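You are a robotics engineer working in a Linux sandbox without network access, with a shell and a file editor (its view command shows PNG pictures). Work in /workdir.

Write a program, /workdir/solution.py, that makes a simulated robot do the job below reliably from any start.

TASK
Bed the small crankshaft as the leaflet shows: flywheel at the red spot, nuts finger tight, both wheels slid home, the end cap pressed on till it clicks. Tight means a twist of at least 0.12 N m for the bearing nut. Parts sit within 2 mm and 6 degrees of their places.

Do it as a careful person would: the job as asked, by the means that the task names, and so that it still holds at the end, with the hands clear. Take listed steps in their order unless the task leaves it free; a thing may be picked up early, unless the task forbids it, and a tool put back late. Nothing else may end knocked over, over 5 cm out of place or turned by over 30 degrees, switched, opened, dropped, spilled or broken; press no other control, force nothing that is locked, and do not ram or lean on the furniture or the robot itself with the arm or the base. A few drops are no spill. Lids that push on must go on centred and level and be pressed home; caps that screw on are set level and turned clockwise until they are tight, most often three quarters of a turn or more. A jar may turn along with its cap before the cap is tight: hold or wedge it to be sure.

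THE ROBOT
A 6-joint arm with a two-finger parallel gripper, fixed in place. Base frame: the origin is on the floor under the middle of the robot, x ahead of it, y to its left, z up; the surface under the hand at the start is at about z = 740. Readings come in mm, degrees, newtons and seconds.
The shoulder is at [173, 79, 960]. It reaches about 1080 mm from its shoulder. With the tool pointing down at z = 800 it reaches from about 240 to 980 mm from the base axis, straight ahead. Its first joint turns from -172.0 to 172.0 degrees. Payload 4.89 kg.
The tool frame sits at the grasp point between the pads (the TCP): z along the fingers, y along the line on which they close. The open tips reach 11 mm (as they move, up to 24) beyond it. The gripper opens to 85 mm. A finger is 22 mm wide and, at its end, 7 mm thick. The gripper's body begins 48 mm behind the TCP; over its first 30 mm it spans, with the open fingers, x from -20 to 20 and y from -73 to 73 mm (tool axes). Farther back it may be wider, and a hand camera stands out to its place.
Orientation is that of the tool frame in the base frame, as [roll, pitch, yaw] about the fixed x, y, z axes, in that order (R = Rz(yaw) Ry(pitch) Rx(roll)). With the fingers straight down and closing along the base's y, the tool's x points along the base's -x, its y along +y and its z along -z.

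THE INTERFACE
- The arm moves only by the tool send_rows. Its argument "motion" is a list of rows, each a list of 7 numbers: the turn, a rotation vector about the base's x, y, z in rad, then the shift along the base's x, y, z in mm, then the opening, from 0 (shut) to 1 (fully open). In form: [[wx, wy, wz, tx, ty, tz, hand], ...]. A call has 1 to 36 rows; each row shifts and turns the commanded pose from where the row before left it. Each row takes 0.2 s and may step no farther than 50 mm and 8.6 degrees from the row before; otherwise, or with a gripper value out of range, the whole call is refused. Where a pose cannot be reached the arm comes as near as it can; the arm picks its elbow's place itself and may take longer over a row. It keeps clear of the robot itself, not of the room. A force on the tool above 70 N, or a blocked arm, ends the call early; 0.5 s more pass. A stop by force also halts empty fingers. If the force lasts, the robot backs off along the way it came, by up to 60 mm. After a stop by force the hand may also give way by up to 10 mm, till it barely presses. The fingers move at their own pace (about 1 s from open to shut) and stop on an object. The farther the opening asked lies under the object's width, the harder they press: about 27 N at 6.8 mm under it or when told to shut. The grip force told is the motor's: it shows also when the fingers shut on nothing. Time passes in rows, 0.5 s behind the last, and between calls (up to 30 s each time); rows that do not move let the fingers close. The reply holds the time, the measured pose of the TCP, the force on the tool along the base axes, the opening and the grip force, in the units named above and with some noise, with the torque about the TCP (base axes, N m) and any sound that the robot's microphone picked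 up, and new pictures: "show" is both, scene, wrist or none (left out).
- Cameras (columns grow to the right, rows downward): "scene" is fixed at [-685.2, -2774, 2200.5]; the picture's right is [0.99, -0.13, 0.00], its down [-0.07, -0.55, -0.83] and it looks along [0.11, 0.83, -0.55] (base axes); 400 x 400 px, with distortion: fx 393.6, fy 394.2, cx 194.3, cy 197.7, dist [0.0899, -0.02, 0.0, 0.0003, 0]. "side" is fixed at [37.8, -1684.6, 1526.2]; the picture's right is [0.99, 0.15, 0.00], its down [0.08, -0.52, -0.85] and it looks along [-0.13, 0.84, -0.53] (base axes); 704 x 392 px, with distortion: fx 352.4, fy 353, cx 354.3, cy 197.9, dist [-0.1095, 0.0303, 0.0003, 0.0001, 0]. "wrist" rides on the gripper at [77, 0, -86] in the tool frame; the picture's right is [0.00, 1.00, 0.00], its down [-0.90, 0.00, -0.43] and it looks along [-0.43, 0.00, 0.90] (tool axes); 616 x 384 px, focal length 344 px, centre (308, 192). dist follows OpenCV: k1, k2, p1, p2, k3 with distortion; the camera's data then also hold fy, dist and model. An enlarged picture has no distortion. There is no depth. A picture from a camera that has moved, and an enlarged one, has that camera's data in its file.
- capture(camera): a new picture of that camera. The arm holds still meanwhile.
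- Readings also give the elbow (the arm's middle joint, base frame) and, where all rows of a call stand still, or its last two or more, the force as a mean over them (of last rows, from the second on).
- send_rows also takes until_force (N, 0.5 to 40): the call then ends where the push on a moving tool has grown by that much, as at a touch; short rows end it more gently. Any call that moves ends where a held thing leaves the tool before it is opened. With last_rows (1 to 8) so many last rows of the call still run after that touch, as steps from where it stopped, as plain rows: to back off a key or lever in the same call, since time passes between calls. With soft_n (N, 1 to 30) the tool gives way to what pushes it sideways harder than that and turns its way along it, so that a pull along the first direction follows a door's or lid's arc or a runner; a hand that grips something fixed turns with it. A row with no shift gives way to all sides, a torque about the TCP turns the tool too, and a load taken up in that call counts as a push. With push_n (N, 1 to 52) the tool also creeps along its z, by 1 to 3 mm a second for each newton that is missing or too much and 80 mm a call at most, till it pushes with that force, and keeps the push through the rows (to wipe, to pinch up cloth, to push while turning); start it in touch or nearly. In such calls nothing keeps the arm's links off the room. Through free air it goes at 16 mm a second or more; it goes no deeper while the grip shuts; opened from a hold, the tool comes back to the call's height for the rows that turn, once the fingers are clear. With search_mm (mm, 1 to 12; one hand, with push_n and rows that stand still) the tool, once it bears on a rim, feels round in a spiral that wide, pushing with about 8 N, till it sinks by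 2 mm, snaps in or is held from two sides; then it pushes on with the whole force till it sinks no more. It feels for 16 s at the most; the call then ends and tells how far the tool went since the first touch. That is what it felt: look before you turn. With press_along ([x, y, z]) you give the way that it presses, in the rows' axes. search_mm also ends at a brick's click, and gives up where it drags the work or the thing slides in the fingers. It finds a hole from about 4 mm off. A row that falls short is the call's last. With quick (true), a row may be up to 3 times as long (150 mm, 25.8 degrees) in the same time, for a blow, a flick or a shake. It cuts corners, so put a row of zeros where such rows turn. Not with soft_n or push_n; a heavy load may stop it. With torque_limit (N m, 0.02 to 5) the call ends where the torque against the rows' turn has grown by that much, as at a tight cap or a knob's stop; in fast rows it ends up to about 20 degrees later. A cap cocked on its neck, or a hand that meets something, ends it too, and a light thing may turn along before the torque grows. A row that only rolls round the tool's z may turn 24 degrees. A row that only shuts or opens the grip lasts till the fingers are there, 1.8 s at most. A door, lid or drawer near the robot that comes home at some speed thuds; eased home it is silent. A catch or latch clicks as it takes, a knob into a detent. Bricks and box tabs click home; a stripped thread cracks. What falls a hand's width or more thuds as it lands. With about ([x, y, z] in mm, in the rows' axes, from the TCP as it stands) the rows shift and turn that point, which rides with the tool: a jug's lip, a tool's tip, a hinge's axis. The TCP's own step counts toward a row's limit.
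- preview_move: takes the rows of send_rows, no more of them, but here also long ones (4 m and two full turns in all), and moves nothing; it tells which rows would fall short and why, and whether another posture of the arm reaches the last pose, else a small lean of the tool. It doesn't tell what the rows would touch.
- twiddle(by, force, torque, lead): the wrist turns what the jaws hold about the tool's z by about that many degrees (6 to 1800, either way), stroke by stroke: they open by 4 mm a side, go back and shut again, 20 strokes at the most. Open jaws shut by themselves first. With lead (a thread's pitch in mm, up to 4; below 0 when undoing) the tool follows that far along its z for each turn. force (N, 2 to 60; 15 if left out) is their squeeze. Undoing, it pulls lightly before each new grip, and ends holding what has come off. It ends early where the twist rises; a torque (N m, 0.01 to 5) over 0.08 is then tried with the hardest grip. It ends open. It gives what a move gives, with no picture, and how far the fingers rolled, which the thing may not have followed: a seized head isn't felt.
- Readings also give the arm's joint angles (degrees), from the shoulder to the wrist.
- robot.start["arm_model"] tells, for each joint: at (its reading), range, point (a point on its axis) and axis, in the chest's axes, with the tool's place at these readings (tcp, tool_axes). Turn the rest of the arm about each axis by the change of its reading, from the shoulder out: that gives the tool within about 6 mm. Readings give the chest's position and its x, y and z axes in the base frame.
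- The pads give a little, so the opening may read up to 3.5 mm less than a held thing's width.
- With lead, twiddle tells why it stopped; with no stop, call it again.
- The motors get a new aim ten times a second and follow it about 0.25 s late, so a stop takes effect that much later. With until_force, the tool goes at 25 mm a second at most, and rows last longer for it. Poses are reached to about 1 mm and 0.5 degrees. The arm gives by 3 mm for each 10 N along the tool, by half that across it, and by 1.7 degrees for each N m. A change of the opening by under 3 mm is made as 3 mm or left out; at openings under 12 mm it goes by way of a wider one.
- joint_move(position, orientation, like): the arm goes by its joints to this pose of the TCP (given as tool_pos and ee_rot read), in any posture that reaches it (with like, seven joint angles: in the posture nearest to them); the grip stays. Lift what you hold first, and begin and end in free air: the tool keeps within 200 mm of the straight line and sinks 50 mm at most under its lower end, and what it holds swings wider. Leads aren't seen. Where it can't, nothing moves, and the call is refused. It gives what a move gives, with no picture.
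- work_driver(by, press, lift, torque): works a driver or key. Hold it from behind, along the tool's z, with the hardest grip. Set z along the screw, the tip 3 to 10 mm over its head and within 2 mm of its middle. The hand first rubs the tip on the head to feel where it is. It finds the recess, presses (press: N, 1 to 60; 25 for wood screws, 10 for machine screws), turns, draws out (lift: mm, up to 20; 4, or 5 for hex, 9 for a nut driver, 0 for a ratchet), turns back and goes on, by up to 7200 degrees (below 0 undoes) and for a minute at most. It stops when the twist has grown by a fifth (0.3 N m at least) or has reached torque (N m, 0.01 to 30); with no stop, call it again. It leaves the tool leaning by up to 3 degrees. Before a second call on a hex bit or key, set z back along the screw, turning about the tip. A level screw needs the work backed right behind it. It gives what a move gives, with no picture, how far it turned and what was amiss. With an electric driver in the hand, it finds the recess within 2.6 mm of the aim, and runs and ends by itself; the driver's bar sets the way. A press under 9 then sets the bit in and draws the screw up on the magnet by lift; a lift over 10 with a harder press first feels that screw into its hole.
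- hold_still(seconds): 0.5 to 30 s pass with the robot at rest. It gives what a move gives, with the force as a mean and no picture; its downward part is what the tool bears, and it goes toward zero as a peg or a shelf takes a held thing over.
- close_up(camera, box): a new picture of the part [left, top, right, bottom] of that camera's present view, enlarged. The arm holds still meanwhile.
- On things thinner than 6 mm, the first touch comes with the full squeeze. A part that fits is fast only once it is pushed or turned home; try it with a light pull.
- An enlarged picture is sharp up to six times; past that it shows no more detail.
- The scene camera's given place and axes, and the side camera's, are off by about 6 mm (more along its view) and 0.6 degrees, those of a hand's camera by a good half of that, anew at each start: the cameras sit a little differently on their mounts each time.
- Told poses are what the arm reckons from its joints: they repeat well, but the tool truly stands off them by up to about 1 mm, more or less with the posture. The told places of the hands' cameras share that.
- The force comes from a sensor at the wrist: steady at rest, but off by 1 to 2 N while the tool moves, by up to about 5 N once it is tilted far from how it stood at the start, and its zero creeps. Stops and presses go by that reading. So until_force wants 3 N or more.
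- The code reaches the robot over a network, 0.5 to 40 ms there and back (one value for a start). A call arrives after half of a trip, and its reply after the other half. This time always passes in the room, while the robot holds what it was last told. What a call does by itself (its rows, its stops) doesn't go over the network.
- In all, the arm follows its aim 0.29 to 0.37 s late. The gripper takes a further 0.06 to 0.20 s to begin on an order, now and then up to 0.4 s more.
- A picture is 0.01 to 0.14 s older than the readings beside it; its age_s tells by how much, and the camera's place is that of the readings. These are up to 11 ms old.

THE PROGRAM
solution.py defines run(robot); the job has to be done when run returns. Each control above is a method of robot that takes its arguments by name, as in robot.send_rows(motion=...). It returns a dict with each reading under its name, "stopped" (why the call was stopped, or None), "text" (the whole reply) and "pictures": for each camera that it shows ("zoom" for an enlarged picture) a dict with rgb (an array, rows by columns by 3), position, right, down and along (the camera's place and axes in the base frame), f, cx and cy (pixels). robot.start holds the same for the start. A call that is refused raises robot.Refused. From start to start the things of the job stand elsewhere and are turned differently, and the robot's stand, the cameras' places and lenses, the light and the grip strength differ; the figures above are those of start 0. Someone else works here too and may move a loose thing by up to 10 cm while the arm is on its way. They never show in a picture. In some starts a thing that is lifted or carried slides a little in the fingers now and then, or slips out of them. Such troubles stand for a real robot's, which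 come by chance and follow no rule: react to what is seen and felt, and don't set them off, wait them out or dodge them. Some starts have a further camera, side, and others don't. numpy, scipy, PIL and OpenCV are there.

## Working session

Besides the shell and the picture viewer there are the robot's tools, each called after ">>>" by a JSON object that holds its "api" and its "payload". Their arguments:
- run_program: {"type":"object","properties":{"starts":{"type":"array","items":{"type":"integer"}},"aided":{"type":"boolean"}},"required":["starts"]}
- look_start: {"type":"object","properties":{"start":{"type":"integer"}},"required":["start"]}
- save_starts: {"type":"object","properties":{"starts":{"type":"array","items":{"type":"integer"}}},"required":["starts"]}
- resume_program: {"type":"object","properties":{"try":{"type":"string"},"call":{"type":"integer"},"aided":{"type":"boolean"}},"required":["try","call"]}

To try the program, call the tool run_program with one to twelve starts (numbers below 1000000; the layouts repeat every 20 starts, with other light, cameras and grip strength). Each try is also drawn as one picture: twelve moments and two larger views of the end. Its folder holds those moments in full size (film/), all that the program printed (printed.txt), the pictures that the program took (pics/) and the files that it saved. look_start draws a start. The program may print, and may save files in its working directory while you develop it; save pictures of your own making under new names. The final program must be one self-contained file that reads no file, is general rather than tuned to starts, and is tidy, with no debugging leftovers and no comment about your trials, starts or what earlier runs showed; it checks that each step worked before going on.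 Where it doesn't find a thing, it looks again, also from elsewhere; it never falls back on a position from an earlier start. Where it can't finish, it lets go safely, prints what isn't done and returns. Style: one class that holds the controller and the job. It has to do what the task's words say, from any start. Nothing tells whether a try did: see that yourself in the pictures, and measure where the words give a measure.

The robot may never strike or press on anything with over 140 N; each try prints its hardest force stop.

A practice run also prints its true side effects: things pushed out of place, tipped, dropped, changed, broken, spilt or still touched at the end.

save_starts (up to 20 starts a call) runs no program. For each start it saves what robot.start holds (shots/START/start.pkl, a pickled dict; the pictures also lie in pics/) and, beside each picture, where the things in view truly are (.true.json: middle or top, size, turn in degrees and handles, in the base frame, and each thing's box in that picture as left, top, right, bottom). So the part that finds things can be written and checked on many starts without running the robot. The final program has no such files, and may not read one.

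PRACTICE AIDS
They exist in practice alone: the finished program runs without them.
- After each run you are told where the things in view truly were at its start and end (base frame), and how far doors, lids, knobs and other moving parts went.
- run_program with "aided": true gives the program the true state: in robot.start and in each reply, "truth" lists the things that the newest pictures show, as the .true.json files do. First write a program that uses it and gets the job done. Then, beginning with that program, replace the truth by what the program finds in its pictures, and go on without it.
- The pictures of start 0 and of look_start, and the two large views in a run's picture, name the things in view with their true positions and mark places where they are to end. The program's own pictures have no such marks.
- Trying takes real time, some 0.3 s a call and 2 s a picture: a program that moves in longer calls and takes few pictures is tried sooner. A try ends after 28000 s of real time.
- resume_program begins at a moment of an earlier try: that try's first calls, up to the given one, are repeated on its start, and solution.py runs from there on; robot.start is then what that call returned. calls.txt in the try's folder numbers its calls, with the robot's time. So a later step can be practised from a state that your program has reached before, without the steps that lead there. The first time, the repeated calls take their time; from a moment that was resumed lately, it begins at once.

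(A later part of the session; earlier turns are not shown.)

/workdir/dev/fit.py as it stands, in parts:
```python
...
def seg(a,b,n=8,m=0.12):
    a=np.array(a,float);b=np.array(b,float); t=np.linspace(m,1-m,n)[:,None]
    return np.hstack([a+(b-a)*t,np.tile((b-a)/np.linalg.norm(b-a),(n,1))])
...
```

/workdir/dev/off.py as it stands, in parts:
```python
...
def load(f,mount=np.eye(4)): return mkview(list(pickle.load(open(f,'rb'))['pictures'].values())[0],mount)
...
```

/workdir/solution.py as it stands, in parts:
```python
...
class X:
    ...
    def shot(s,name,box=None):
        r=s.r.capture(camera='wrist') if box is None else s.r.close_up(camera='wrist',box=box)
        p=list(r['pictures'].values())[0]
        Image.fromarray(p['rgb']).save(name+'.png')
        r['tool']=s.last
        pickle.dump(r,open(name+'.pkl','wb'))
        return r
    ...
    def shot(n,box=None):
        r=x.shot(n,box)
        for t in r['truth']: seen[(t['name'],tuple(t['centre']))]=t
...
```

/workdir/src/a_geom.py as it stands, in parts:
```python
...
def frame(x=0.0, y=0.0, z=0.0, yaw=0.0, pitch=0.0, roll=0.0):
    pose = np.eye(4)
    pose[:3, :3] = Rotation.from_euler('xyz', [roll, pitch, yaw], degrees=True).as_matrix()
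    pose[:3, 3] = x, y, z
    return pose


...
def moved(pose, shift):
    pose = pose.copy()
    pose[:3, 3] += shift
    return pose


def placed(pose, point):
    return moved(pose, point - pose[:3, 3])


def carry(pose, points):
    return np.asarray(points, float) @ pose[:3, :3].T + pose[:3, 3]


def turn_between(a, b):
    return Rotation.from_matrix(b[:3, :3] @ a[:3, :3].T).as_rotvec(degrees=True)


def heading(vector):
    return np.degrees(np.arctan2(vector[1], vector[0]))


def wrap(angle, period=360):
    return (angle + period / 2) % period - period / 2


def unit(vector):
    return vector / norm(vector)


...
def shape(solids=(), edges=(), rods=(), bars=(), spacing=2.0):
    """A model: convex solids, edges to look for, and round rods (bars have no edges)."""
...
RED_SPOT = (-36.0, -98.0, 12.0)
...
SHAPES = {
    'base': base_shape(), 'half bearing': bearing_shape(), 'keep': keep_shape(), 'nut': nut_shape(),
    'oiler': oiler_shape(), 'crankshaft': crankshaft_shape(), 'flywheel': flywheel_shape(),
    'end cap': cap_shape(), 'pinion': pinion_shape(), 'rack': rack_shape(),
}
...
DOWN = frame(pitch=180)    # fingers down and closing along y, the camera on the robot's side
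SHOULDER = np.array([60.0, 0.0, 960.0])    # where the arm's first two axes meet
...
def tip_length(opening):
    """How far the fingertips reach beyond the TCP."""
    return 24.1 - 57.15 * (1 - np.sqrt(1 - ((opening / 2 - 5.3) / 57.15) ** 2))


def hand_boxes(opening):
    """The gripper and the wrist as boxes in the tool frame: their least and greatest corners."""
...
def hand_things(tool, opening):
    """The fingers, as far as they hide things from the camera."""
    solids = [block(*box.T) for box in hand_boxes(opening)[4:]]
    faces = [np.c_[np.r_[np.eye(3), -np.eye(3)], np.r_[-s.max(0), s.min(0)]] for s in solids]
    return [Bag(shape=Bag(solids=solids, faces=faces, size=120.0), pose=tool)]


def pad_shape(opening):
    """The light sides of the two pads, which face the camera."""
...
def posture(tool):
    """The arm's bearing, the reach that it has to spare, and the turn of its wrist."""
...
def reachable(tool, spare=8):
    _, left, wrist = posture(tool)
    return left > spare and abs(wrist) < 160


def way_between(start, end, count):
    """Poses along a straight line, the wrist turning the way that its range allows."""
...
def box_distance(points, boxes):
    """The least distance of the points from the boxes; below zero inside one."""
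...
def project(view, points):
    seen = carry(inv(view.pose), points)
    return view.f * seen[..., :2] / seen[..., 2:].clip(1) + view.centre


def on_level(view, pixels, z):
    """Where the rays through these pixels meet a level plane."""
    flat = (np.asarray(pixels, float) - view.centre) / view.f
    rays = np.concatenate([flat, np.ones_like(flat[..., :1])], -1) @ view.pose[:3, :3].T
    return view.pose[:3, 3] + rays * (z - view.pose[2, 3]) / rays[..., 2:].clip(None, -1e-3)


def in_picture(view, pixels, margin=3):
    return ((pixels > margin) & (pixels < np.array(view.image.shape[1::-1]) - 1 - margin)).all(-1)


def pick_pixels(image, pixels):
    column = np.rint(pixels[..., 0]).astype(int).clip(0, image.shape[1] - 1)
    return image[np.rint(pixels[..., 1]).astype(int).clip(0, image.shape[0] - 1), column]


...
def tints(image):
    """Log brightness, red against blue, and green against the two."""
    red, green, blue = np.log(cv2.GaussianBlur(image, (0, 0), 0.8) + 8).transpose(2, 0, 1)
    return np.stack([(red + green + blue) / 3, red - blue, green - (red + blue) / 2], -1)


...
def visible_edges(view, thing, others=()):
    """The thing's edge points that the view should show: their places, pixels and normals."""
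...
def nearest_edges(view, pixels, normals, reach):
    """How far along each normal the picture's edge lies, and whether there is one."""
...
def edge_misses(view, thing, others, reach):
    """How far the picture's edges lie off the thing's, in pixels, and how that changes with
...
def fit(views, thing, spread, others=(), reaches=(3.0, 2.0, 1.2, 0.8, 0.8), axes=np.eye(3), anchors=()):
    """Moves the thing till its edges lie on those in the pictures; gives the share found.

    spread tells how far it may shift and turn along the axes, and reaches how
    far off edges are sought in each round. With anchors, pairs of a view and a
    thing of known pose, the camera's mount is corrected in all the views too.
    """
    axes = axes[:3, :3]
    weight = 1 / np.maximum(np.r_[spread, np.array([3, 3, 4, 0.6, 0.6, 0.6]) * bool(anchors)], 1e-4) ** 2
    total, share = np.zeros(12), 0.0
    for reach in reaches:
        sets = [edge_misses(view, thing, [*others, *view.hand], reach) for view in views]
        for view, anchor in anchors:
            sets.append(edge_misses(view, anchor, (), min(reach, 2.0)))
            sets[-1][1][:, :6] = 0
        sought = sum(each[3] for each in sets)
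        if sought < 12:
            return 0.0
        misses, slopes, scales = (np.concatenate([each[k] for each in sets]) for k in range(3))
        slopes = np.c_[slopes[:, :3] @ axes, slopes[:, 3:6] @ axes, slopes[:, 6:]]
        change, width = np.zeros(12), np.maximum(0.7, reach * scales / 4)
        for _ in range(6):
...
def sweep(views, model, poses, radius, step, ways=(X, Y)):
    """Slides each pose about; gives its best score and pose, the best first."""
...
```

```bash
cd /workdir; cat > src/b_arm.py <<'E'


def camera_pose(shot):
    pose = frame(*shot['position'])
    pose[:3, :3] = Rotation.from_matrix(np.transpose([shot['right'], shot['down'], shot['along']])).as_matrix()
    return pose


# ---------------------------------------------------------------- the job

class CrankshaftFitter:
    """Finds the kit, keeps a model of what is on the table, and puts the parts together."""

    def __init__(self, robot):
        self.robot = robot
        self.reading = robot.start
        self.aim = self.tool()                   # the pose that the arm was last told
        self.opening = min(85.0, self.reading['width'])
        self.start_shot = robot.start['pictures']['wrist']
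        self.told_mount = inv(self.aim) @ camera_pose(self.start_shot)
        self.mount = self.told_mount             # the camera's pose in the tool frame
        self.table = TABLE_Z
        self.table_tint = None
        self.base = None
        self.things = []
        self.held = None

    # ---- moving

    def tool(self):
        return frame(*self.reading['tool_pos'], *self.reading['ee_rot'][::-1])

    def send(self, rows, **options):
        """Runs the rows; gives the reason if they were cut short."""
        for first in range(0, len(rows), 36):
            self.reading = self.robot.send_rows(motion=rows[first:first + 36], **options)
            self.heard += str(self.reading.get('heard') or '')
            if self.reading['stopped']:
                break
        return self.reading['stopped']

    def move(self, goal, step=40.0, settle=0, **options):
        """Goes straight to a pose; tells whether nothing stopped the arm."""
        distance, angle = way_between(self.aim, goal, None)
        poses = [self.aim] + way_between(self.aim, goal, int(max(distance / step, angle / 8)) + 1) + [goal] * settle
        stopped = self.send([[*np.radians(turn_between(a, b)).tolist(), *(b - a)[:3, 3].tolist(), self.opening / 85]
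                             for a, b in zip(poses, poses[1:])], **options)
        astray = norm((self.tool() - goal)[:3, 3]) > 12
        self.aim = self.tool() if stopped or astray or 'push_n' in options or 'soft_n' in options else goal
        return not (stopped or astray)

    def shift(self, by, **options):
        return self.move(moved(self.aim, by), **options)

    def set_opening(self, opening):
        self.opening = float(np.clip(opening, 0, 85))
        self.send([[0.0] * 6 + [self.opening / 85]])

    def cloud(self, around, radius, skip=()):
        """Points on everything near a place, thinned out away from it."""
        points = np.vstack([np.zeros((0, 3))] + [
            carry(thing.pose, thing.shape.skin) for thing in self.things
            if thing is not self.held and not any(thing is other for other in skip)
            and norm((thing.pose[:3, 3] - around)[:2]) < radius + thing.shape.size])
        distance = norm(points - around, axis=1)
        far = points[(distance >= 55) & (norm((points - around)[:, :2], axis=1) < radius)]
        return np.vstack([points[distance < 55], far[np.unique(np.round(far / 6), axis=0, return_index=True)[1]]])

    def room(self, tool, boxes, cloud):
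        """The least gap between these boxes of the hand and the cloud or the table."""
        lowest = (np.minimum(boxes[:, 0] * tool[2, :3], boxes[:, 1] * tool[2, :3]).sum(1) + tool[2, 3]).min()
        return min(lowest - self.table, box_distance(carry(inv(tool), cloud), boxes))

    def bulk(self):
        """The boxes that the hand and what it holds take up."""
        if not self.held:
            return hand_boxes(self.opening)
        corners = carry(self.held.in_hand, self.held.shape.corners)
        return np.vstack([hand_boxes(self.held.width), [[corners.min(0), corners.max(0)]]])

    def travel(self, goal, settle=2):
        """Goes to a pose over the top of whatever is in the way."""
        middle, boxes = (self.aim + goal)[:3, 3] / 2, self.bulk()
        distance, angle = way_between(self.aim, goal, None)
        cloud = self.cloud(middle + 400 * Z, distance / 2 + 280)
        wanted = min(18.0, self.room(self.aim, boxes, cloud) - 1, self.room(goal, boxes, cloud) - 1)
        for height in [None, *np.arange(min(self.aim[2, 3], goal[2, 3]), self.table + 420, 20)]:
            ends = [end if height is None else self.raised(end, height) for end in (self.aim, goal)]
            way = way_between(*ends, int(max(distance / 14, angle / 6)) + 1)
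            if all(self.room(pose, boxes, cloud) > (wanted if distance < 40 else 18) for pose in way):
                break
        for pose in (*ends, goal):
            if max(way_between(self.aim, pose, None)) > 0.05:
                last = max(way_between(pose, goal, None)) <= 0.05
                if not self.move(pose, settle=settle * last) and self.reading['stopped']:
                    self.shift(40 * Z)
                    return False
        return True

    def raised(self, tool, height):
        """The pose lifted to that height, and drawn in if the arm would not reach it there."""
        tool = moved(tool, Z * max(0, height - tool[2, 3]))
        inward = -unit((tool[:3, 3] - SHOULDER) * (1, 1, 0))
        while height > 0 and posture(tool)[1] < 4 and norm(tool[:2, 3]) > 600:
            tool = moved(tool, 4 * inward)
        return tool

    # ---- looking

    def view_of(self, shot):
        tool = placed(camera_pose(shot) @ inv(self.told_mount), self.tool()[:3, 3])
        return Bag(image=cv2.GaussianBlur(np.float32(shot['rgb']), (0, 0), 0.7), maps=None, tool=tool,
                   pose=tool @ self.mount, f=shot['f'], centre=np.array([shot['cx'], shot['cy']]),
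                   hand=hand_things(tool, self.reading['width']))

    def picture(self, target=None, height=None):
        """A wrist picture; with a target, enlarged to show so many mm from top to bottom round it."""
        if target is None:
            return self.view_of(self.robot.capture(camera='wrist')['pictures']['wrist'])
        lens = self.start_shot
        size = np.array(lens['rgb'].shape[1::-1])
        seen = carry(inv(self.tool() @ self.mount), target)
        span = size * np.clip(height * lens['f'] / seen[2] / size[1], 0.25, 1)
        corner = (lens['f'] * seen[:2] / seen[2] + (lens['cx'], lens['cy']) - span / 2).clip(0, size - span)
        box = np.rint(np.r_[corner, corner + span]).astype(int).tolist()
        return self.view_of(self.robot.close_up(camera='wrist', box=box)['pictures']['zoom'])

    def viewpoint(self, target, distance, yaw, slant, above=10.0):
        """The tool pose that sees the target at a slant from upright, so far above the picture's middle."""
        tool = frame(yaw=yaw, pitch=CAMERA_TILT - above - slant) @ DOWN
        eye = target + distance * frame(yaw=yaw, pitch=-slant)[:3, 2]
        return placed(tool, eye - tool[:3, :3] @ self.mount[:3, 3])

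    def look_from(self, poses, target=None, height=None):
        """Takes a picture from the first of these poses that the arm can get to."""
        for pose in poses:
            if reachable(pose) and self.room(pose, self.bulk(), self.cloud(pose[:3, 3], 280)) > 15:
                if self.travel(pose):
                    return self.picture(target, height)
        return None

    # ---- finding the base

    def green_patch(self, view):
        """The middle of the largest green patch, if that is large enough for the base."""
        labels, count = ndimage.label(ndimage.binary_opening(tints(view.image)[..., 2] > 0.11, iterations=2))
        if not count:
            return None
        rows, columns = np.nonzero(labels == np.bincount(labels.ravel())[1:].argmax() + 1)
        points = on_level(view, np.c_[columns, rows], self.table + 30)
        area = (norm(points - view.pose[:3, 3], axis=1) ** 2).sum() / view.f ** 2
        return np.median(points, axis=0) if area > 4000 and norm(points.mean(0)[:2]) < 1000 else None

    def find_base(self):
        self.move(self.raised(self.aim, self.table + 400))
        for bearing in (0, -35, 35, -70, 70, -105, 105):
            self.move(frame(yaw=bearing) @ frame(480, 0, self.table + 450) @ DOWN, settle=2)
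            middle = self.green_patch(self.picture())
            for _ in range(2 if middle is not None else 0):
                view = self.look_from(self.viewpoint(middle, 390, heading(middle), slant) for slant in (10, 20, 0, 30))
                middle = view and self.green_patch(view)
                if middle is None:
                    break
                base = self.base_in(view, middle)
                if base:
                    return base
        raise RuntimeError('the base was not found')

    def base_in(self, view, middle):
        poses = [frame(*middle[:2], self.table, yaw) for yaw in range(0, 180, 3)]
        pose = sweep([view], SHAPES['base'], poses, 28, 2)[0][1]
        ends = [pose, pose @ frame(yaw=180)]
        greenness = [pick_pixels(tints(view.image)[..., 2], project(view, carry(end, RED_SPOT))) for end in ends]
        base = Bag(kind='base', shape=SHAPES['base'], pose=ends[int(np.argmin(greenness))])
        share = fit([view], base, (5, 5, 5, 0, 0, 3), reaches=(5, 4, 3, 2, 2))
        return base if share > 0.55 and min(greenness) < -0.15 else None

    def calibrate(self):
        """Fits the base's pose and the camera's mount together, from all round the base and from the pads."""
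        yaw, target = heading(self.base.pose[:2, 0]), carry(self.base.pose, (0, 0, 60))
        yaw = heading(target) + wrap(yaw - heading(target), 180)
        self.set_opening(60)
        views = []
        for turn, slant, distance in ((0, 20, 300), (-90, 20, 250), (0, 45, 280), (90, 20, 250), (0, 0, 230)):
            poses = (self.viewpoint(target, distance, yaw + turn * share, slant * share, 5)
                     for share in (1, 0.8, 0.6, 0.4))
            views.append(self.look_from(poses, target, 190))
        pads = self.picture(carry(self.tool(), (11, 0, 3)), 62)
        anchors = [(pads, Bag(shape=pad_shape(self.reading['width']), pose=pads.tool))]
        views = [view for view in views if view]
        share = fit(views, self.base, (10, 10, 10, 0, 0, 5), reaches=(5, 4, 3, 2, 1.5, 1, 1, 0.8, 0.8), anchors=anchors)
        self.mount = inv(pads.tool) @ pads.pose
        self.table = self.base.pose[2, 3]
        return share > 0.6

    def survey_views(self):
        """Pictures of the whole table round the base."""
        self.set_opening(85)
        yaw = heading(self.base.pose[:2, 0])
        yaw = heading(self.base.pose[:2, 3]) + wrap(yaw - heading(self.base.pose[:2, 3]), 180)
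        views = []
        for row, x in enumerate((-210, 0, 210)):
            for y in (-280, 0, 280)[::1 - 2 * (row % 2)]:
                target = carry(placed(frame(yaw=yaw), self.base.pose[:3, 3]), (x, y, 0))
                views.append(self.look_from(self.viewpoint(target, 410 / np.cos(np.radians(slant)), yaw, slant)
                                            for slant in (0, 8, -8, 16, -16, 24, -24, 32)))
        return [view for view in views if view]
E
sed -i 's/^PAD = .*/PAD = (1.3, 6.4, 37.5)\nCAMERA_TILT = 25.5\nTABLE_Z = 740.0/' src/a_geom.py
sed -i "s/        self.held = None$/        self.held = None\n        self.heard = ''/" src/b_arm.py
cat > dev/rec.py <<'E'


# ---- development recorder
import pickle as _pk, io as _io, traceback as _tb
class _Rec:
    def __init__(s, robot):
        s._r = robot; s.start = robot.start; s.Refused = robot.Refused; s._f = open('rec.pkl', 'wb'); s._n = 0
        s._dump('start', {}, robot.start)
    def _dump(s, name, kw, r):
        r = dict(r)
        r['pictures'] = {k: {**p, 'rgb': cv2.imencode('.png', p['rgb'])[1].tobytes()} for k, p in (r.get('pictures') or {}).items() if k in ('wrist', 'zoom')}
        _pk.dump((name, kw, r), s._f); s._f.flush()
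    def __getattr__(s, name):
        def call(**kw):
            r = getattr(s._r, name)(**kw); s._n += 1; s._dump(name, kw, r); return r
        return call
_run = run
def run(robot):
    try: _run(_Rec(robot))
    except Exception: print('CRASH', _tb.format_exc()[-1500:])
E
cat > dev/x1.py <<'E'

def run(robot):
    s = CrankshaftFitter(robot)
    s.base = s.find_base(); s.things.append(s.base)
    ok = s.calibrate()
    print(ok, s.base.pose[:3,3].round(1), round(heading(s.base.pose[:2,0]),2))
    for w in (85, 30, 8):
        s.set_opening(w); s.move(s.aim, settle=2); s.picture(carry(s.tool(), (11, 0, 3)), 70 if w>50 else 50)
    print(len(s.survey_views()))
E
cat src/a_geom.py src/b_arm.py dev/x1.py dev/rec.py > solution.py; python -c "import solution"; python - <<'E'
import pickle
print(list(pickle.load(open('/workdir/runs/013_start0/cal0.pkl','rb'))['pictures']))
E
```

```text
['zoom']
```

>>> {"api": "run_program", "payload": {"starts": [1,8]}}

```text
start 1: the program ran to its end; ended at 59 s after 45 calls; force stops 0; side effects: none; picture: runs/014_start1/film.png
truly, at the start (base frame, mm): small crankshaft middle [780.0, -143.0, 774.0], turned 180.0 degrees; half bearing middle [698.0, 44.0, 749.0], turned -99.0 degrees; bearing keep middle [844.0, 26.0, 745.0], turned 65.0 degrees; wick oiler middle [726.0, -90.0, 754.0], turned -21.0 degrees; half bearing middle [791.0, 252.0, 749.0], turned -85.0 degrees; half bearing middle [559.0, 148.0, 749.0], turned -72.0 degrees; bearing keep middle [873.0, 129.0, 745.0], turned -28.0 degrees; wick oiler middle [552.0, 23.0, 754.0], turned 114.0 degrees; flywheel middle [665.0, -364.0, 801.0], turned 90.0 degrees; road pinion middle [790.0, 185.0, 784.0], turned -90.0 degrees; bearing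 nut middle [752.0, 71.0, 745.0], turned 150.0 degrees; bearing nut middle [830.0, -88.0, 745.0], turned 86.0 degrees; bearing nut middle [853.0, -151.0, 745.0], turned 52.0 degrees; bearing nut middle [758.0, -319.0, 745.0], turned -62.0 degrees; end cap middle [795.0, -352.0, 784.0], turned 90.0 degrees
truly, at the end (base frame, mm): small crankshaft middle [780.0, -143.0, 774.0], turned 180.0 degrees; half bearing middle [850.0, 232.0, 749.0], turned -126.0 degrees; bearing keep middle [844.0, 26.0, 745.0], turned 65.0 degrees; wick oiler middle [726.0, -90.0, 754.0], turned -21.0 degrees; half bearing middle [791.0, 252.0, 749.0], turned -85.0 degrees; half bearing middle [559.0, 148.0, 749.0], turned -72.0 degrees; bearing keep middle [873.0, 129.0, 745.0], turned -28.0 degrees; flywheel middle [665.0, -364.0, 801.0], turned 90.0 degrees; road pinion middle [790.0, 185.0, 784.0], turned -90.0 degrees; bearing nut middle [752.0, 71.0, 745.0], turned 150.0 degrees; bearing nut middle [830.0, -88.0, 745.0], turned 86.0 degrees; bearing nut middle [853.0, -151.0, 745.0], turned 52.0 degrees; end cap middle [795.0, -352.0, 784.0], turned 90.0 degrees; leaflet middle [999.0, -140.0, 873.0], turned -90.0 degrees
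True [ 660.1 -140.1  740.6] -0.12
9

start 8: the program ran to its end; ended at 60 s after 45 calls; force stops 0; side effects: none; picture: runs/014_start8/film.png
truly, at the start (base frame, mm): 
truly, at the end (base frame, mm): 
True [ 610.2 -139.6  740.3] 0.01
9
```

>>> {"api": "run_program", "payload": {"starts": [22,23,24,25,26,30,32,34,35,38,39]}}

```text
start 22: the program ran to its end; ended at 60 s after 45 calls; force stops 0; side effects: none; picture: runs/015_start22/film.png
truly, at the start (base frame, mm): small crankshaft middle [652.0, 379.0, 774.0], turned -135.0 degrees; half bearing middle [218.0, 571.0, 749.0], turned -59.0 degrees; bearing keep middle [530.0, 547.0, 745.0], turned 150.0 degrees; half bearing middle [521.0, 191.0, 749.0], turned -8.0 degrees; bearing keep middle [355.0, 351.0, 745.0], turned -122.0 degrees; flywheel middle [728.0, 142.0, 801.0], turned 135.0 degrees; bearing nut middle [643.0, 488.0, 745.0], turned 112.0 degrees; bearing nut middle [678.0, 439.0, 745.0], turned -158.0 degrees; bearing nut middle [716.0, 412.0, 745.0], turned 63.0 degrees; bearing nut middle [741.0, 222.0, 745.0], turned 172.0 degrees; end cap middle [811.0, 242.0, 784.0], turned 135.0 degrees
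truly, at the end (base frame, mm): 
True [565.7 297.3 740.3] 45.15
9

start 23: the program ran to its end; ended at 59 s after 45 calls; force stops 0; side effects: none; picture: runs/015_start23/film.png
truly, at the start (base frame, mm): 
truly, at the end (base frame, mm): 
True [636.3 226.9 740. ] 45.1
9

start 24: the program ran to its end; ended at 60 s after 45 calls; force stops 0; side effects: none; picture: runs/015_start24/film.png
truly, at the start (base frame, mm): 
truly, at the end (base frame, mm): 
True [608.3 -91.  740.3] 0.24
9

start 25: the program ran to its end; ended at 59 s after 45 calls; force stops 0; side effects: none; picture: runs/015_start25/film.png
truly, at the start (base frame, mm): 
truly, at the end (base frame, mm): 
True [660.3 -89.7 739.6] -0.13
9

start 26: the program ran to its end; ended at 60 s after 45 calls; force stops 0; side effects: none; picture: runs/015_start26/film.png
truly, at the start (base frame, mm): 
truly, at the end (base frame, mm): 
True [ 560.3 -140.   740.5] -0.15
9

start 30: the program ran to its end; ended at 59 s after 45 calls; force stops 0; side effects: none; picture: runs/015_start30/film.png
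truly, at the start (base frame, mm): 
truly, at the end (base frame, mm): 
True [495.  367.6 740.5] 44.9
9

start 32: the program ran to its end; ended at 63 s after 47 calls; force stops 0; side effects: none; picture: runs/015_start32/film.png
truly, at the start (base frame, mm): 
truly, at the end (base frame, mm): 
True [ 438.2 -495.4  740.2] -45.0
9

start 34: the program ran to its end; ended at 60 s after 45 calls; force stops 0; side effects: none; picture: runs/015_start34/film.png
truly, at the start (base frame, mm): 
truly, at the end (base frame, mm): 
True [ 611.2 -240.1  741.1] -0.04
9

start 35: the program ran to its end; ended at 59 s after 45 calls; force stops 0; side effects: none; picture: runs/015_start35/film.png
truly, at the start (base frame, mm): 
truly, at the end (base frame, mm): 
True [ 610.4 -189.7  740.7] -0.1
9

start 38: the program ran to its end; ended at 59 s after 45 calls; force stops 0; side effects: none; picture: runs/015_start38/film.png
truly, at the start (base frame, mm): 
truly, at the end (base frame, mm): 
True [560.4 -90.2 740.8] -0.06
9

start 39: the program ran to its end; ended at 61 s after 45 calls; force stops 0; side effects: none; picture: runs/015_start39/film.png
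truly, at the start (base frame, mm): 
truly, at the end (base frame, mm): 
True [661.4 -90.1 741.1] -0.11
9
```

>>> {"api": "run_program", "payload": {"starts": [20,27,29,31,33,36,37]}}

```text
start 20: the program ran to its end; ended at 60 s after 45 calls; force stops 0; side effects: none; picture: runs/016_start20/film.png
truly, at the start (base frame, mm): small crankshaft middle [680.0, -143.0, 774.0], turned -180.0 degrees; half bearing middle [585.0, 41.0, 749.0], turned -106.0 degrees; bearing keep middle [732.0, -7.0, 745.0], turned -84.0 degrees; half bearing middle [449.0, -39.0, 749.0], turned 35.0 degrees; half bearing middle [471.0, 158.0, 749.0], turned -65.0 degrees; bearing keep middle [321.0, 37.0, 745.0], turned 30.0 degrees; flywheel middle [565.0, -364.0, 801.0], turned 90.0 degrees; bearing nut middle [671.0, -274.0, 745.0], turned 97.0 degrees; bearing nut middle [758.0, -204.0, 745.0], turned -59.0 degrees; end cap middle [695.0, -352.0, 784.0], turned 90.0 degrees
truly, at the end (base frame, mm): small crankshaft middle [680.0, -143.0, 774.0], turned -180.0 degrees; half bearing middle [684.0, 275.0, 749.0], turned -148.0 degrees; half bearing middle [585.0, 41.0, 749.0], turned -106.0 degrees; bearing keep middle [732.0, -7.0, 745.0], turned -84.0 degrees; half bearing middle [449.0, -39.0, 749.0], turned 35.0 degrees; half bearing middle [471.0, 158.0, 749.0], turned -65.0 degrees; bearing keep middle [321.0, 37.0, 745.0], turned 30.0 degrees; wick oiler middle [745.0, 154.0, 754.0], turned -22.0 degrees; flywheel middle [565.0, -364.0, 801.0], turned 90.0 degrees; road pinion middle [690.0, 185.0, 784.0], turned -90.0 degrees; bearing nut middle [767.0, -126.0, 745.0], turned -13.0 degrees; bearing nut middle [758.0, -204.0, 745.0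], turned -59.0 degrees; leaflet middle [899.0, -140.0, 873.0], turned -90.0 degrees
True [ 561.  -139.2  741.2] -0.01
9

start 27: the program ran to its end; ended at 59 s after 45 calls; force stops 0; side effects: none; picture: runs/016_start27/film.png
truly, at the start (base frame, mm): small crankshaft middle [780.0, -193.0, 774.0], turned -180.0 degrees; half bearing middle [967.0, 104.0, 749.0], turned -147.0 degrees; half bearing middle [619.0, -25.0, 749.0], turned -60.0 degrees; bearing keep middle [778.0, 62.0, 745.0], turned 46.0 degrees; half bearing middle [400.0, 30.0, 749.0], turned 122.0 degrees; half bearing middle [635.0, 73.0, 749.0], turned -123.0 degrees; bearing keep middle [713.0, 213.0, 745.0], turned -87.0 degrees; wick oiler middle [661.0, 21.0, 754.0], turned 74.0 degrees; flywheel middle [665.0, -414.0, 801.0], turned 90.0 degrees; road pinion middle [790.0, 135.0, 784.0], turned -90.0 degrees; bearing nut middle [815.0, -8.0, 745.0], turned 140.0 degrees; bearing nut middle [834.0, -186.0, 745.0], turned -53.0 degrees; bearing nut middle [824.0, -236.0, 745.0], turned -100.0 degrees; bearing nut middle [782.0, -411.0, 745.0], turned -85.0 degrees; end cap middle [795.0, -402.0, 784.0], turned 90.0 degrees
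truly, at the end (base frame, mm): small crankshaft middle [780.0, -193.0, 774.0], turned -180.0 degrees; half bearing middle [967.0, 104.0, 749.0], turned -147.0 degrees; half bearing middle [619.0, -25.0, 749.0], turned -60.0 degrees; bearing keep middle [778.0, 62.0, 745.0], turned 46.0 degrees; wick oiler middle [954.0, 176.0, 754.0], turned -32.0 degrees; half bearing middle [400.0, 30.0, 749.0], turned 122.0 degrees; half bearing middle [635.0, 73.0, 749.0], turned -123.0 degrees; bearing keep middle [713.0, 213.0, 745.0], turned -87.0 degrees; flywheel middle [665.0, -414.0, 801.0], turned 90.0 degrees; road pinion middle [790.0, 135.0, 784.0], turned -90.0 degrees; bearing nut middle [815.0, -8.0, 745.0], turned 140.0 degrees; bearing nut middle [834.0, -186.0, 745.0], turned -53.0 degrees; bearing nut middle [824.0, -236.0, 745.0], turned -100.0 degrees; end cap middle [795.0, -402.0, 784.0], turned 90.0 degrees
True [ 660.2 -188.9  739.8] 0.02
9

start 29: the program ran to its end; ended at 60 s after 45 calls; force stops 0; side effects: none; picture: runs/016_start29/film.png
truly, at the start (base frame, mm): small crankshaft middle [592.0, -511.0, 774.0], turned 135.0 degrees; half bearing middle [888.0, -317.0, 749.0], turned 86.0 degrees; half bearing middle [734.0, -367.0, 749.0], turned -119.0 degrees; bearing keep middle [833.0, -81.0, 745.0], turned -129.0 degrees; wick oiler middle [496.0, -242.0, 754.0], turned -169.0 degrees; half bearing middle [801.0, -228.0, 749.0], turned 179.0 degrees; half bearing middle [563.0, -255.0, 749.0], turned -135.0 degrees; bearing keep middle [857.0, -150.0, 745.0], turned 62.0 degrees; wick oiler middle [501.0, -337.0, 754.0], turned -18.0 degrees; flywheel middle [354.0, -587.0, 801.0], turned 45.0 degrees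; road pinion middle [830.0, -287.0, 784.0], turned -135.0 degrees; bearing nut middle [710.0, -482.0, 745.0], turned 39.0 degrees; bearing nut middle [606.0, -579.0, 745.0], turned -46.0 degrees; bearing nut middle [433.0, -653.0, 745.0], turned 8.0 degrees; end cap middle [454.0, -670.0, 784.0], turned 45.0 degrees
truly, at the end (base frame, mm): small crankshaft middle [592.0, -511.0, 774.0], turned 135.0 degrees; half bearing middle [888.0, -317.0, 749.0], turned 86.0 degrees; half bearing middle [734.0, -367.0, 749.0], turned -119.0 degrees; bearing keep middle [833.0, -81.0, 745.0], turned -129.0 degrees; half bearing middle [801.0, -228.0, 749.0], turned 179.0 degrees; half bearing middle [563.0, -255.0, 749.0], turned -135.0 degrees; bearing keep middle [857.0, -150.0, 745.0], turned 62.0 degrees; flywheel middle [354.0, -587.0, 801.0], turned 45.0 degrees; road pinion middle [830.0, -287.0, 784.0], turned -135.0 degrees; bearing nut middle [710.0, -482.0, 745.0], turned 39.0 degrees; bearing nut middle [664.0, -387.0, 745.0], turned 26.0 degrees; bearing nut middle [606.0, -579.0, 745.0], turned -46.0 degrees; leaflet middle [749.0, -664.0, 873.0], turned -135.0 degrees
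True [ 509.7 -427.5  742. ] -45.2
9

start 31: the program ran to its end; ended at 57 s after 45 calls; force stops 0; side effects: none; picture: runs/016_start31/film.png
truly, at the start (base frame, mm): small crankshaft middle [730.0, 7.0, 774.0], turned -180.0 degrees; half bearing middle [800.0, 235.0, 749.0], turned -171.0 degrees; half bearing middle [637.0, 172.0, 749.0], turned -65.0 degrees; bearing keep middle [703.0, 357.0, 745.0], turned 177.0 degrees; wick oiler middle [696.0, 250.0, 754.0], turned -87.0 degrees; half bearing middle [581.0, 263.0, 749.0], turned 127.0 degrees; half bearing middle [522.0, 209.0, 749.0], turned -90.0 degrees; bearing keep middle [458.0, 385.0, 745.0], turned -174.0 degrees; wick oiler middle [676.0, 216.0, 754.0], turned -8.0 degrees; flywheel middle [615.0, -214.0, 801.0], turned 90.0 degrees; road pinion middle [740.0, 335.0, 784.0], turned -90.0 degrees; bearing nut middle [815.0, 139.0, 745.0], turned -112.0 degrees; bearing nut middle [736.0, -154.0, 745.0], turned -137.0 degrees; bearing nut middle [721.0, -220.0, 745.0], turned 85.0 degrees; end cap middle [745.0, -202.0, 784.0], turned 90.0 degrees
truly, at the end (base frame, mm): small crankshaft middle [730.0, 7.0, 774.0], turned -180.0 degrees; half bearing middle [800.0, 235.0, 749.0], turned -171.0 degrees; half bearing middle [637.0, 172.0, 749.0], turned -65.0 degrees; bearing keep middle [703.0, 357.0, 745.0], turned 177.0 degrees; wick oiler middle [696.0, 250.0, 754.0], turned -87.0 degrees; half bearing middle [581.0, 263.0, 749.0], turned 127.0 degrees; half bearing middle [522.0, 209.0, 749.0], turned -90.0 degrees; bearing keep middle [458.0, 385.0, 745.0], turned -174.0 degrees; flywheel middle [615.0, -214.0, 801.0], turned 90.0 degrees; road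 pinion middle [740.0, 335.0, 784.0], turned -90.0 degrees; bearing nut middle [713.0, 186.0, 745.0], turned -45.0 degrees; bearing nut middle [815.0, 139.0, 745.0], turned -112.0 degrees; end cap middle [745.0, -202.0, 784.0], turned 90.0 degrees; leaflet middle [949.0, 10.0, 873.0], turned -90.0 degrees
True [610.7  10.2 741. ] 0.02
9

start 33: the program ran to its end; ended at 59 s after 45 calls; force stops 0; side effects: none; picture: runs/016_start33/film.png
truly, at the start (base frame, mm): small crankshaft middle [730.0, -293.0, 774.0], turned 180.0 degrees; half bearing middle [495.0, -370.0, 749.0], turned -89.0 degrees; half bearing middle [575.0, -79.0, 749.0], turned -123.0 degrees; bearing keep middle [430.0, -274.0, 745.0], turned 152.0 degrees; wick oiler middle [539.0, 132.0, 754.0], turned -145.0 degrees; half bearing middle [670.0, -107.0, 749.0], turned 109.0 degrees; half bearing middle [734.0, -48.0, 749.0], turned -61.0 degrees; bearing keep middle [756.0, 104.0, 745.0], turned 0.0 degrees; wick oiler middle [608.0, -159.0, 754.0], turned 142.0 degrees; flywheel middle [615.0, -514.0, 801.0], turned 90.0 degrees; road pinion middle [740.0, 35.0, 784.0], turned -90.0 degrees; bearing nut middle [806.0, -233.0, 745.0], turned -116.0 degrees; bearing nut middle [815.0, -288.0, 745.0], turned -146.0 degrees; bearing nut middle [777.0, -459.0, 745.0], turned -135.0 degrees; end cap middle [745.0, -502.0, 784.0], turned 90.0 degrees
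truly, at the end (base frame, mm): small crankshaft middle [730.0, -293.0, 774.0], turned 180.0 degrees; half bearing middle [495.0, -370.0, 749.0], turned -89.0 degrees; half bearing middle [575.0, -79.0, 749.0], turned -123.0 degrees; bearing keep middle [430.0, -274.0, 745.0], turned 152.0 degrees; half bearing middle [670.0, -107.0, 749.0], turned 109.0 degrees; half bearing middle [734.0, -48.0, 749.0], turned -61.0 degrees; bearing keep middle [756.0, 104.0, 745.0], turned 0.0 degrees; flywheel middle [615.0, -514.0, 801.0], turned 90.0 degrees; road pinion middle [740.0, 35.0, 784.0], turned -90.0 degrees; bearing nut middle [806.0, -233.0, 745.0], turned -116.0 degrees; bearing nut middle [815.0, -288.0, 745.0], turned -146.0 degrees; end cap middle [745.0, -502.0, 784.0], turned 90.0 degrees; leaflet middle [958.0, -222.0, 873.0], turned -90.0 degrees
True [ 610.7 -291.   741.4] -0.19
9

start 36: the program ran to its end; ended at 59 s after 45 calls; force stops 0; side effects: none; picture: runs/016_start36/film.png
truly, at the start (base frame, mm): small crankshaft middle [730.0, 7.0, 774.0], turned 180.0 degrees; half bearing middle [684.0, -43.0, 749.0], turned 177.0 degrees; half bearing middle [655.0, 182.0, 749.0], turned -115.0 degrees; bearing keep middle [804.0, 363.0, 745.0], turned 79.0 degrees; wick oiler middle [753.0, 279.0, 754.0], turned 125.0 degrees; half bearing middle [612.0, 415.0, 749.0], turned 65.0 degrees; half bearing middle [714.0, 229.0, 749.0], turned -113.0 degrees; bearing keep middle [705.0, 357.0, 745.0], turned 84.0 degrees; wick oiler middle [533.0, 265.0, 754.0], turned -112.0 degrees; flywheel middle [615.0, -214.0, 801.0], turned 90.0 degrees; road pinion middle [740.0, 335.0, 784.0], turned -90.0 degrees; bearing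 nut middle [802.0, 114.0, 745.0], turned 10.0 degrees; bearing nut middle [796.0, -46.0, 745.0], turned -87.0 degrees; end cap middle [745.0, -202.0, 784.0], turned 90.0 degrees
truly, at the end (base frame, mm): small crankshaft middle [730.0, 7.0, 774.0], turned 180.0 degrees; half bearing middle [684.0, -43.0, 749.0], turned 177.0 degrees; half bearing middle [655.0, 182.0, 749.0], turned -115.0 degrees; bearing keep middle [804.0, 363.0, 745.0], turned 79.0 degrees; wick oiler middle [753.0, 279.0, 754.0], turned 125.0 degrees; half bearing middle [714.0, 229.0, 749.0], turned -113.0 degrees; bearing keep middle [705.0, 357.0, 745.0], turned 84.0 degrees; flywheel middle [615.0, -214.0, 801.0], turned 90.0 degrees; road pinion middle [740.0, 335.0, 784.0], turned -90.0 degrees; bearing nut middle [802.0, 114.0, 745.0], turned 10.0 degrees; bearing nut middle [793.0, 15.0, 745.0], turned -99.0 degrees; bearing nut middle [796.0, -46.0, 745.0], turned -87.0 degrees; end cap middle [745.0, -202.0, 784.0], turned 90.0 degrees; leaflet middle [950.0, -12.0, 873.0], turned -88.0 degrees
True [609.7   9.6 739.5] -0.21
9

start 37: the program ran to its end; ended at 60 s after 45 calls; force stops 0; side effects: none; picture: runs/016_start37/film.png
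truly, at the start (base frame, mm): small crankshaft middle [680.0, -93.0, 774.0], turned -180.0 degrees; half bearing middle [424.0, -119.0, 749.0], turned 13.0 degrees; half bearing middle [484.0, 112.0, 749.0], turned -96.0 degrees; bearing keep middle [587.0, 313.0, 745.0], turned 5.0 degrees; half bearing middle [796.0, 200.0, 749.0], turned -98.0 degrees; half bearing middle [503.0, 165.0, 749.0], turned -86.0 degrees; bearing keep middle [736.0, 103.0, 745.0], turned -68.0 degrees; flywheel middle [565.0, -314.0, 801.0], turned 90.0 degrees; road pinion middle [690.0, 235.0, 784.0], turned -90.0 degrees; bearing nut middle [737.0, 25.0, 745.0], turned -122.0 degrees; bearing nut middle [741.0, -79.0, 745.0], turned -39.0 degrees; bearing nut middle [662.0, -217.0, 745.0], turned -176.0 degrees; bearing nut middle [725.0, -312.0, 745.0], turned 99.0 degrees; end cap middle [695.0, -302.0, 784.0], turned 90.0 degrees
truly, at the end (base frame, mm): small crankshaft middle [680.0, -93.0, 774.0], turned -180.0 degrees; half bearing middle [424.0, -119.0, 749.0], turned 13.0 degrees; half bearing middle [484.0, 112.0, 749.0], turned -96.0 degrees; bearing keep middle [587.0, 313.0, 745.0], turned 5.0 degrees; half bearing middle [796.0, 200.0, 749.0], turned -98.0 degrees; half bearing middle [503.0, 165.0, 749.0], turned -86.0 degrees; bearing keep middle [736.0, 103.0, 745.0], turned -68.0 degrees; wick oiler middle [746.0, 177.0, 754.0], turned -52.0 degrees; flywheel middle [565.0, -314.0, 801.0], turned 90.0 degrees; road pinion middle [690.0, 235.0, 784.0], turned -90.0 degrees; bearing nut middle [737.0, 25.0, 745.0], turned -122.0 degrees; bearing nut middle [741.0, -79.0, 745.0], turned -39.0 degrees; leaflet middle [891.0, -93.0, 873.0], turned -90.0 degrees
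True [560.2 -89.8 740. ] 0.14
9
```

```bash
cd /workdir; cat > dev/build.sh <<'E'
#!/bin/bash
cd /workdir; cat src/[a-z]_*.py > dev/core.py; cat dev/core.py $1 dev/rec.py > solution.py; python -c "import ast;ast.parse(open('solution.py').read())"
E
chmod +x dev/build.sh; dev/build.sh dev/x1.py
cat > dev/rp.py <<'E'
import sys,pickle,time,glob,os
_src=''.join(open(f).read() for f in sorted(glob.glob('/workdir/src/[a-z]_*.py')))
open('/workdir/dev/core.py','w').write(_src)
from core import *
np.set_printoptions(precision=2,suppress=True,linewidth=170)
def recs(run):
    out=[]
    with open(glob.glob(f'/workdir/runs/*{run}/rec.pkl')[-1] if '/' not in run else run,'rb') as f:
        while True:
            try: out.append(pickle.load(f))
            except EOFError: return out
def dec(r):
    r=dict(r); r['pictures']={k:{**p,'rgb':cv2.imdecode(np.frombuffer(p['rgb'],np.uint8),1)} for k,p in r['pictures'].items()}; return r
class Fake:
    Refused=KeyError
    def __init__(s,run): s.R=recs(run); s.start=dec(s.R[0][2]); s.i=0
    def __getattr__(s,name):
        def call(**kw):
            s.i+=1
            if s.i>=len(s.R): raise EOFError('end of record')
            assert s.R[s.i][0]==name,(s.i,name,s.R[s.i][0]); return dec(s.R[s.i][2])
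        return call
def allviews(s,R):
    """call number -> view, with the fitter's present mount"""
    out={}; keep=s.reading
    for i,(n,kw,r) in enumerate(R):
        if 'tool_pos' in r: s.reading=r
        if i and r['pictures']: v=s.view_of(list(dec(r)['pictures'].values())[0]); v.w=s.reading['width']; out[i]=v
    s.reading=keep
    return out
def draw(v,things,others=(),k=1,col=(0,0,255)):
    im=cv2.resize(np.uint8(v.image),None,fx=k,fy=k)
    for t in things:
        o,px,n=visible_edges(v,t,others)
        for p in px: cv2.circle(im,tuple((((p+.5)*k-.5)*16).astype(int)),12,col,-1,cv2.LINE_AA,4)
    return im
def sheet(ims,f,cols=3):
    ims=list(ims)
    while len(ims)%cols: ims.append(ims[0]*0)
    cv2.imwrite(f,np.vstack([np.hstack(ims[i:i+cols]) for i in range(0,len(ims),cols)])[...,::-1])
def show(T): return np.r_[T[:3,3],Rotation.from_matrix(T[:3,:3]).as_euler('xyz',degrees=True)[::-1]]
RUNS=[os.path.basename(f) for f in sorted(glob.glob('/workdir/runs/01[456]_*'),key=lambda f:int(f.split('start')[1])%20)]
E
cat > dev/t9.py <<'E'
from rp import *
from fit import seg
from scipy.optimize import least_squares
def pads(w,p):
    tip=tip_length(w)+p[3]; E=[]
    for s in SIDES:
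        a,b=s*(w/2+p[0])+p[4],s*(w/2+p[1])+p[4]; x=11
        E+=[seg((x,a,tip),(x,b,tip),5,.2),seg((x,a,tip),(x,a,tip-p[2])),seg((x,b,tip),(x,b,tip-p[2])),seg((x,a,tip-p[2]),(x,b,tip-p[2]),5,.2)]
    return np.vstack(E)
A=[];ims=[]
for run in RUNS:
    f=Fake(run); s=CrankshaftFitter(f); s.base=s.find_base(); s.things.append(s.base); s.calibrate()
    V=[v for v in allviews(s,f.R).values()][-13:-9]; row=[]
    for v in V:
        w=v.w;T=v.tool;p=np.array([1.3,6.4,37.5,0,0])
        for reach in (5,3,2):
            E=pads(w,p); P=carry(T,E[:,:3]); uv=project(v,P); al=project(v,P+.1*E[:,3:]@T[:3,:3].T)-uv; n=al[:,::-1]*(-1,1)/norm(al,axis=1)[:,None]
            ok=in_picture(v,uv); miss,found=nearest_edges(v,uv,n,reach); ok&=found; tgt=uv+n*miss[:,None]
            r=least_squares(lambda x:np.r_[((project(v,carry(T,pads(w,x)[:,:3]))-tgt)*n).sum(1)[ok],.1*(x-p)],p,loss='cauchy',f_scale=reach/3); p=r.x
        row.append(np.r_[w,p])
        if run==RUNS[0]: ims.append(draw(v,[Bag(shape=pad_shape(w),pose=T)]))
    A.append(row); print(run,show(s.mount),s.table.round(1))
A=np.array(A); print(np.median(A,0)); print(A.std(0)); sheet(ims,'dev/a.png',2)
E
cd dev && python t9.py 2>&1 | tail -32; mv dev/a.png . 2>/dev/null; ls a.png
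```

```text
016_start20 [ 76.52  -2.51 -81.71  90.     0.16 -25.89] 741.2
014_start1 [ 76.36  -0.82 -84.74  89.72   0.17 -25.83] 740.6
015_start22 [ 77.57  -0.98 -84.14  89.64   0.04 -25.37] 740.3
015_start23 [ 75.59   1.03 -83.6   90.11  -0.09 -25.25] 740.0
015_start24 [ 72.94   2.84 -80.78  89.54  -0.12 -25.34] 740.3
015_start25 [ 75.78  -0.63 -90.6   90.15  -0.1  -25.65] 739.6
015_start26 [ 73.1    1.88 -81.1   89.62   0.19 -25.47] 740.5
016_start27 [ 81.06   2.87 -86.67  89.85  -0.18 -25.58] 739.8
014_start8 [ 82.78  -0.6  -92.31  89.73   0.08 -25.65] 740.3
016_start29 [ 77.91   0.67 -93.03  89.9   -0.02 -25.42] 742.0
015_start30 [ 74.43  -0.13 -85.76  90.05  -0.09 -25.67] 740.5
016_start31 [ 75.69  -5.44 -91.91  89.95   0.17 -25.39] 741.0
015_start32 [ 77.51   0.36 -89.95  89.82   0.42 -25.41] 740.2
016_start33 [ 75.11  -0.72 -86.18  90.12   0.25 -25.68] 741.4
015_start34 [ 74.77   1.05 -84.53  90.19   0.12 -25.53] 741.1
015_start35 [ 73.51  -0.11 -84.4   90.12   0.02 -25.72] 740.7
016_start36 [ 74.16   0.67 -84.37  90.19  -0.04 -25.44] 739.5
016_start37 [ 76.34  -0.89 -86.04  89.51   0.33 -25.35] 740.0
015_start38 [ 75.53   0.51 -85.05  90.03  -0.22 -25.6 ] 740.8
015_start39 [ 77.73   1.46 -88.69  90.19   0.14 -26.04] 741.1
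[[60.5   1.51  6.58 37.47  0.11  0.11]
 [85.2   1.63  6.76 37.98 -0.15  0.08]
 [30.    1.61  6.67 37.43 -0.09  0.09]
 [ 7.6   1.61  6.62 37.45 -0.2   0.1 ]]
[[0.07 0.14 0.16 0.81 0.7  0.18]
 [0.09 0.17 0.26 0.49 0.45 0.1 ]
 [0.4  0.12 0.14 0.83 0.75 0.11]
 [0.57 0.13 0.11 0.89 0.79 0.13]]
a.png
```

```bash
cd /workdir; python - <<'E'
s=open('src/a_geom.py').read()
s=s.replace("""        for view, anchor in anchors:
            sets.append(edge_misses(view, anchor, (), min(reach, 2.0)))""","""        for view, anchor in anchors if reach < 2 else ():
            sets.append(edge_misses(view, anchor, (), reach))""")
s=s.replace("PAD = (1.3, 6.4, 37.5)","PAD = (1.58, 6.65, 37.5)").replace("[3, 3, 4, 0.6, 0.6, 0.6]","[4, 4, 6, 0.6, 0.6, 0.6]")
open('src/a_geom.py','w').write(s)
s=open('src/b_arm.py').read()
s=s.replace("reaches=(5, 4, 3, 2, 1.5, 1, 1, 0.8, 0.8), anchors","reaches=(8, 6, 4, 3, 2, 2, 1.5, 1.2, 1, 0.8, 0.6), anchors")
open('src/b_arm.py','w').write(s)
E
sed -i "s#'dev/a.png'#'/workdir/dev/a.png'#; s#print(run,show(s.mount),s.table.round(1))#print(run,show(s.mount),show(s.base.pose)[:4],np.array(row)[:,4])#" dev/t9.py; python dev/t9.py 2>&1 | tail -32
```

```text
016_start20 [ 76.71  -2.7  -81.8   89.97   0.19 -25.93] [ 561.04 -139.19  741.31    0.03] [ 0.33 -0.3  -1.28 -0.97]
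014_start1 [ 76.41  -0.93 -84.8   89.71   0.19 -25.84] [ 660.08 -140.06  740.63   -0.11] [ 0.04 -0.28  1.04  0.21]
015_start22 [ 78.04  -0.96 -84.44  89.66   0.03 -25.46] [565.71 297.32 740.62  45.14] [ 0.34 -0.27  0.51 -0.32]
015_start23 [ 75.82   0.92 -83.77  90.1   -0.07 -25.29] [636.28 226.87 740.17  45.1 ] [ 0.27 -0.23 -0.76 -0.06]
015_start24 [ 71.33   4.71 -81.37  89.74  -0.02 -25.42] [610.33 -88.97 740.92   0.04] [-0.98 -0.12 -1.44 -0.41]
015_start25 [ 76.    -0.79 -90.63  90.12  -0.08 -25.7 ] [660.27 -89.66 739.65  -0.1 ] [-0.16 -1.97 -0.64 -1.43]
015_start26 [ 73.38   1.72 -81.23  89.59   0.21 -25.52] [ 560.29 -139.97  740.72   -0.12] [-1.56 -1.11  0.17 -0.78]
016_start27 [ 81.22   2.68 -86.74  89.85  -0.15 -25.6 ] [ 660.15 -188.96  739.85    0.01] [ 0.44 -0.36  0.28  0.23]
014_start8 [ 83.11  -0.71 -92.52  89.7    0.09 -25.71] [ 610.21 -139.65  740.49    0.04] [ 0.23 -0.22  0.31  1.59]
016_start29 [ 79.81   2.48 -91.72  89.82  -0.01 -25.43] [ 509.62 -424.6   740.95  -45.09] [ 0.53 -0.62 -0.1  -0.95]
015_start30 [ 74.56  -0.33 -85.94  90.05  -0.05 -25.69] [495.05 367.57 740.72  44.88] [ 1.02 -0.35 -0.21  0.45]
016_start31 [ 75.83  -5.67 -92.    89.93   0.21 -25.41] [610.66  10.16 741.07   0.03] [ 0.68 -0.39 -0.74 -0.19]
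015_start32 [ 77.8    0.41 -89.89  89.82   0.4  -25.46] [ 438.16 -495.42  740.23  -44.99] [ 0.05 -0.16  0.29  0.61]
016_start33 [ 75.47  -0.67 -86.16  90.16   0.25 -25.75] [ 610.66 -290.98  741.5    -0.23] [-0.38 -0.42 -0.18 -0.99]
015_start34 [ 75.28   1.02 -84.88  90.16   0.11 -25.63] [ 611.22 -240.16  741.52   -0.  ] [ 0.11 -0.26 -0.21  0.25]
015_start35 [ 73.83  -0.19 -84.63  90.1    0.04 -25.78] [ 610.42 -189.67  740.89   -0.1 ] [-0.48 -0.4  -0.49 -1.25]
016_start36 [ 74.23   0.55 -84.42  90.3    0.02 -25.45] [609.73   9.59 739.54  -0.33] [-0.34 -0.75 -0.23 -1.06]
016_start37 [ 76.77  -0.9  -85.51  89.56   0.34 -25.45] [560.19 -89.79 739.75   0.09] [-2.04 -1.9  -0.35 -1.1 ]
015_start38 [ 75.9    0.58 -85.19  90.07  -0.23 -25.66] [560.38 -90.27 740.91  -0.1 ] [ 1.76 -0.33  0.59  1.03]
015_start39 [ 77.81   1.16 -88.77  90.17   0.2  -26.04] [661.36 -90.15 741.16  -0.1 ] [-0.36 -0.45  0.12 -0.81]
[[60.5   1.59  6.68 37.69  0.08  0.03]
 [85.2   1.79  6.87 38.52 -0.35  0.02]
 [30.    1.67  6.75 37.57 -0.2   0.05]
 [ 7.6   1.62  6.67 37.25 -0.36  0.05]]
[[0.07 0.05 0.04 0.79 0.83 0.03]
 [0.09 0.08 0.09 0.38 0.51 0.04]
 [0.4  0.06 0.06 0.64 0.6  0.05]
 [0.57 0.08 0.08 0.95 0.8  0.06]]
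```

```bash
cd /workdir; cat > dev/t10.py <<'E'
from rp import *
ims=[]
for run in ['016_start37','015_start38','015_start25','015_start26']:
    f=Fake(run); s=CrankshaftFitter(f); s.base=s.find_base(); s.things.append(s.base); s.calibrate()
    V=[v for v in allviews(s,f.R).values()][-13:-9]
    for v in V[::3]: ims.append(draw(v,[Bag(shape=pad_shape(v.w),pose=v.tool)])[:300])
sheet(ims,'/workdir/dev/a.png',2)
E
python dev/t10.py
```

```text
(no output)
```

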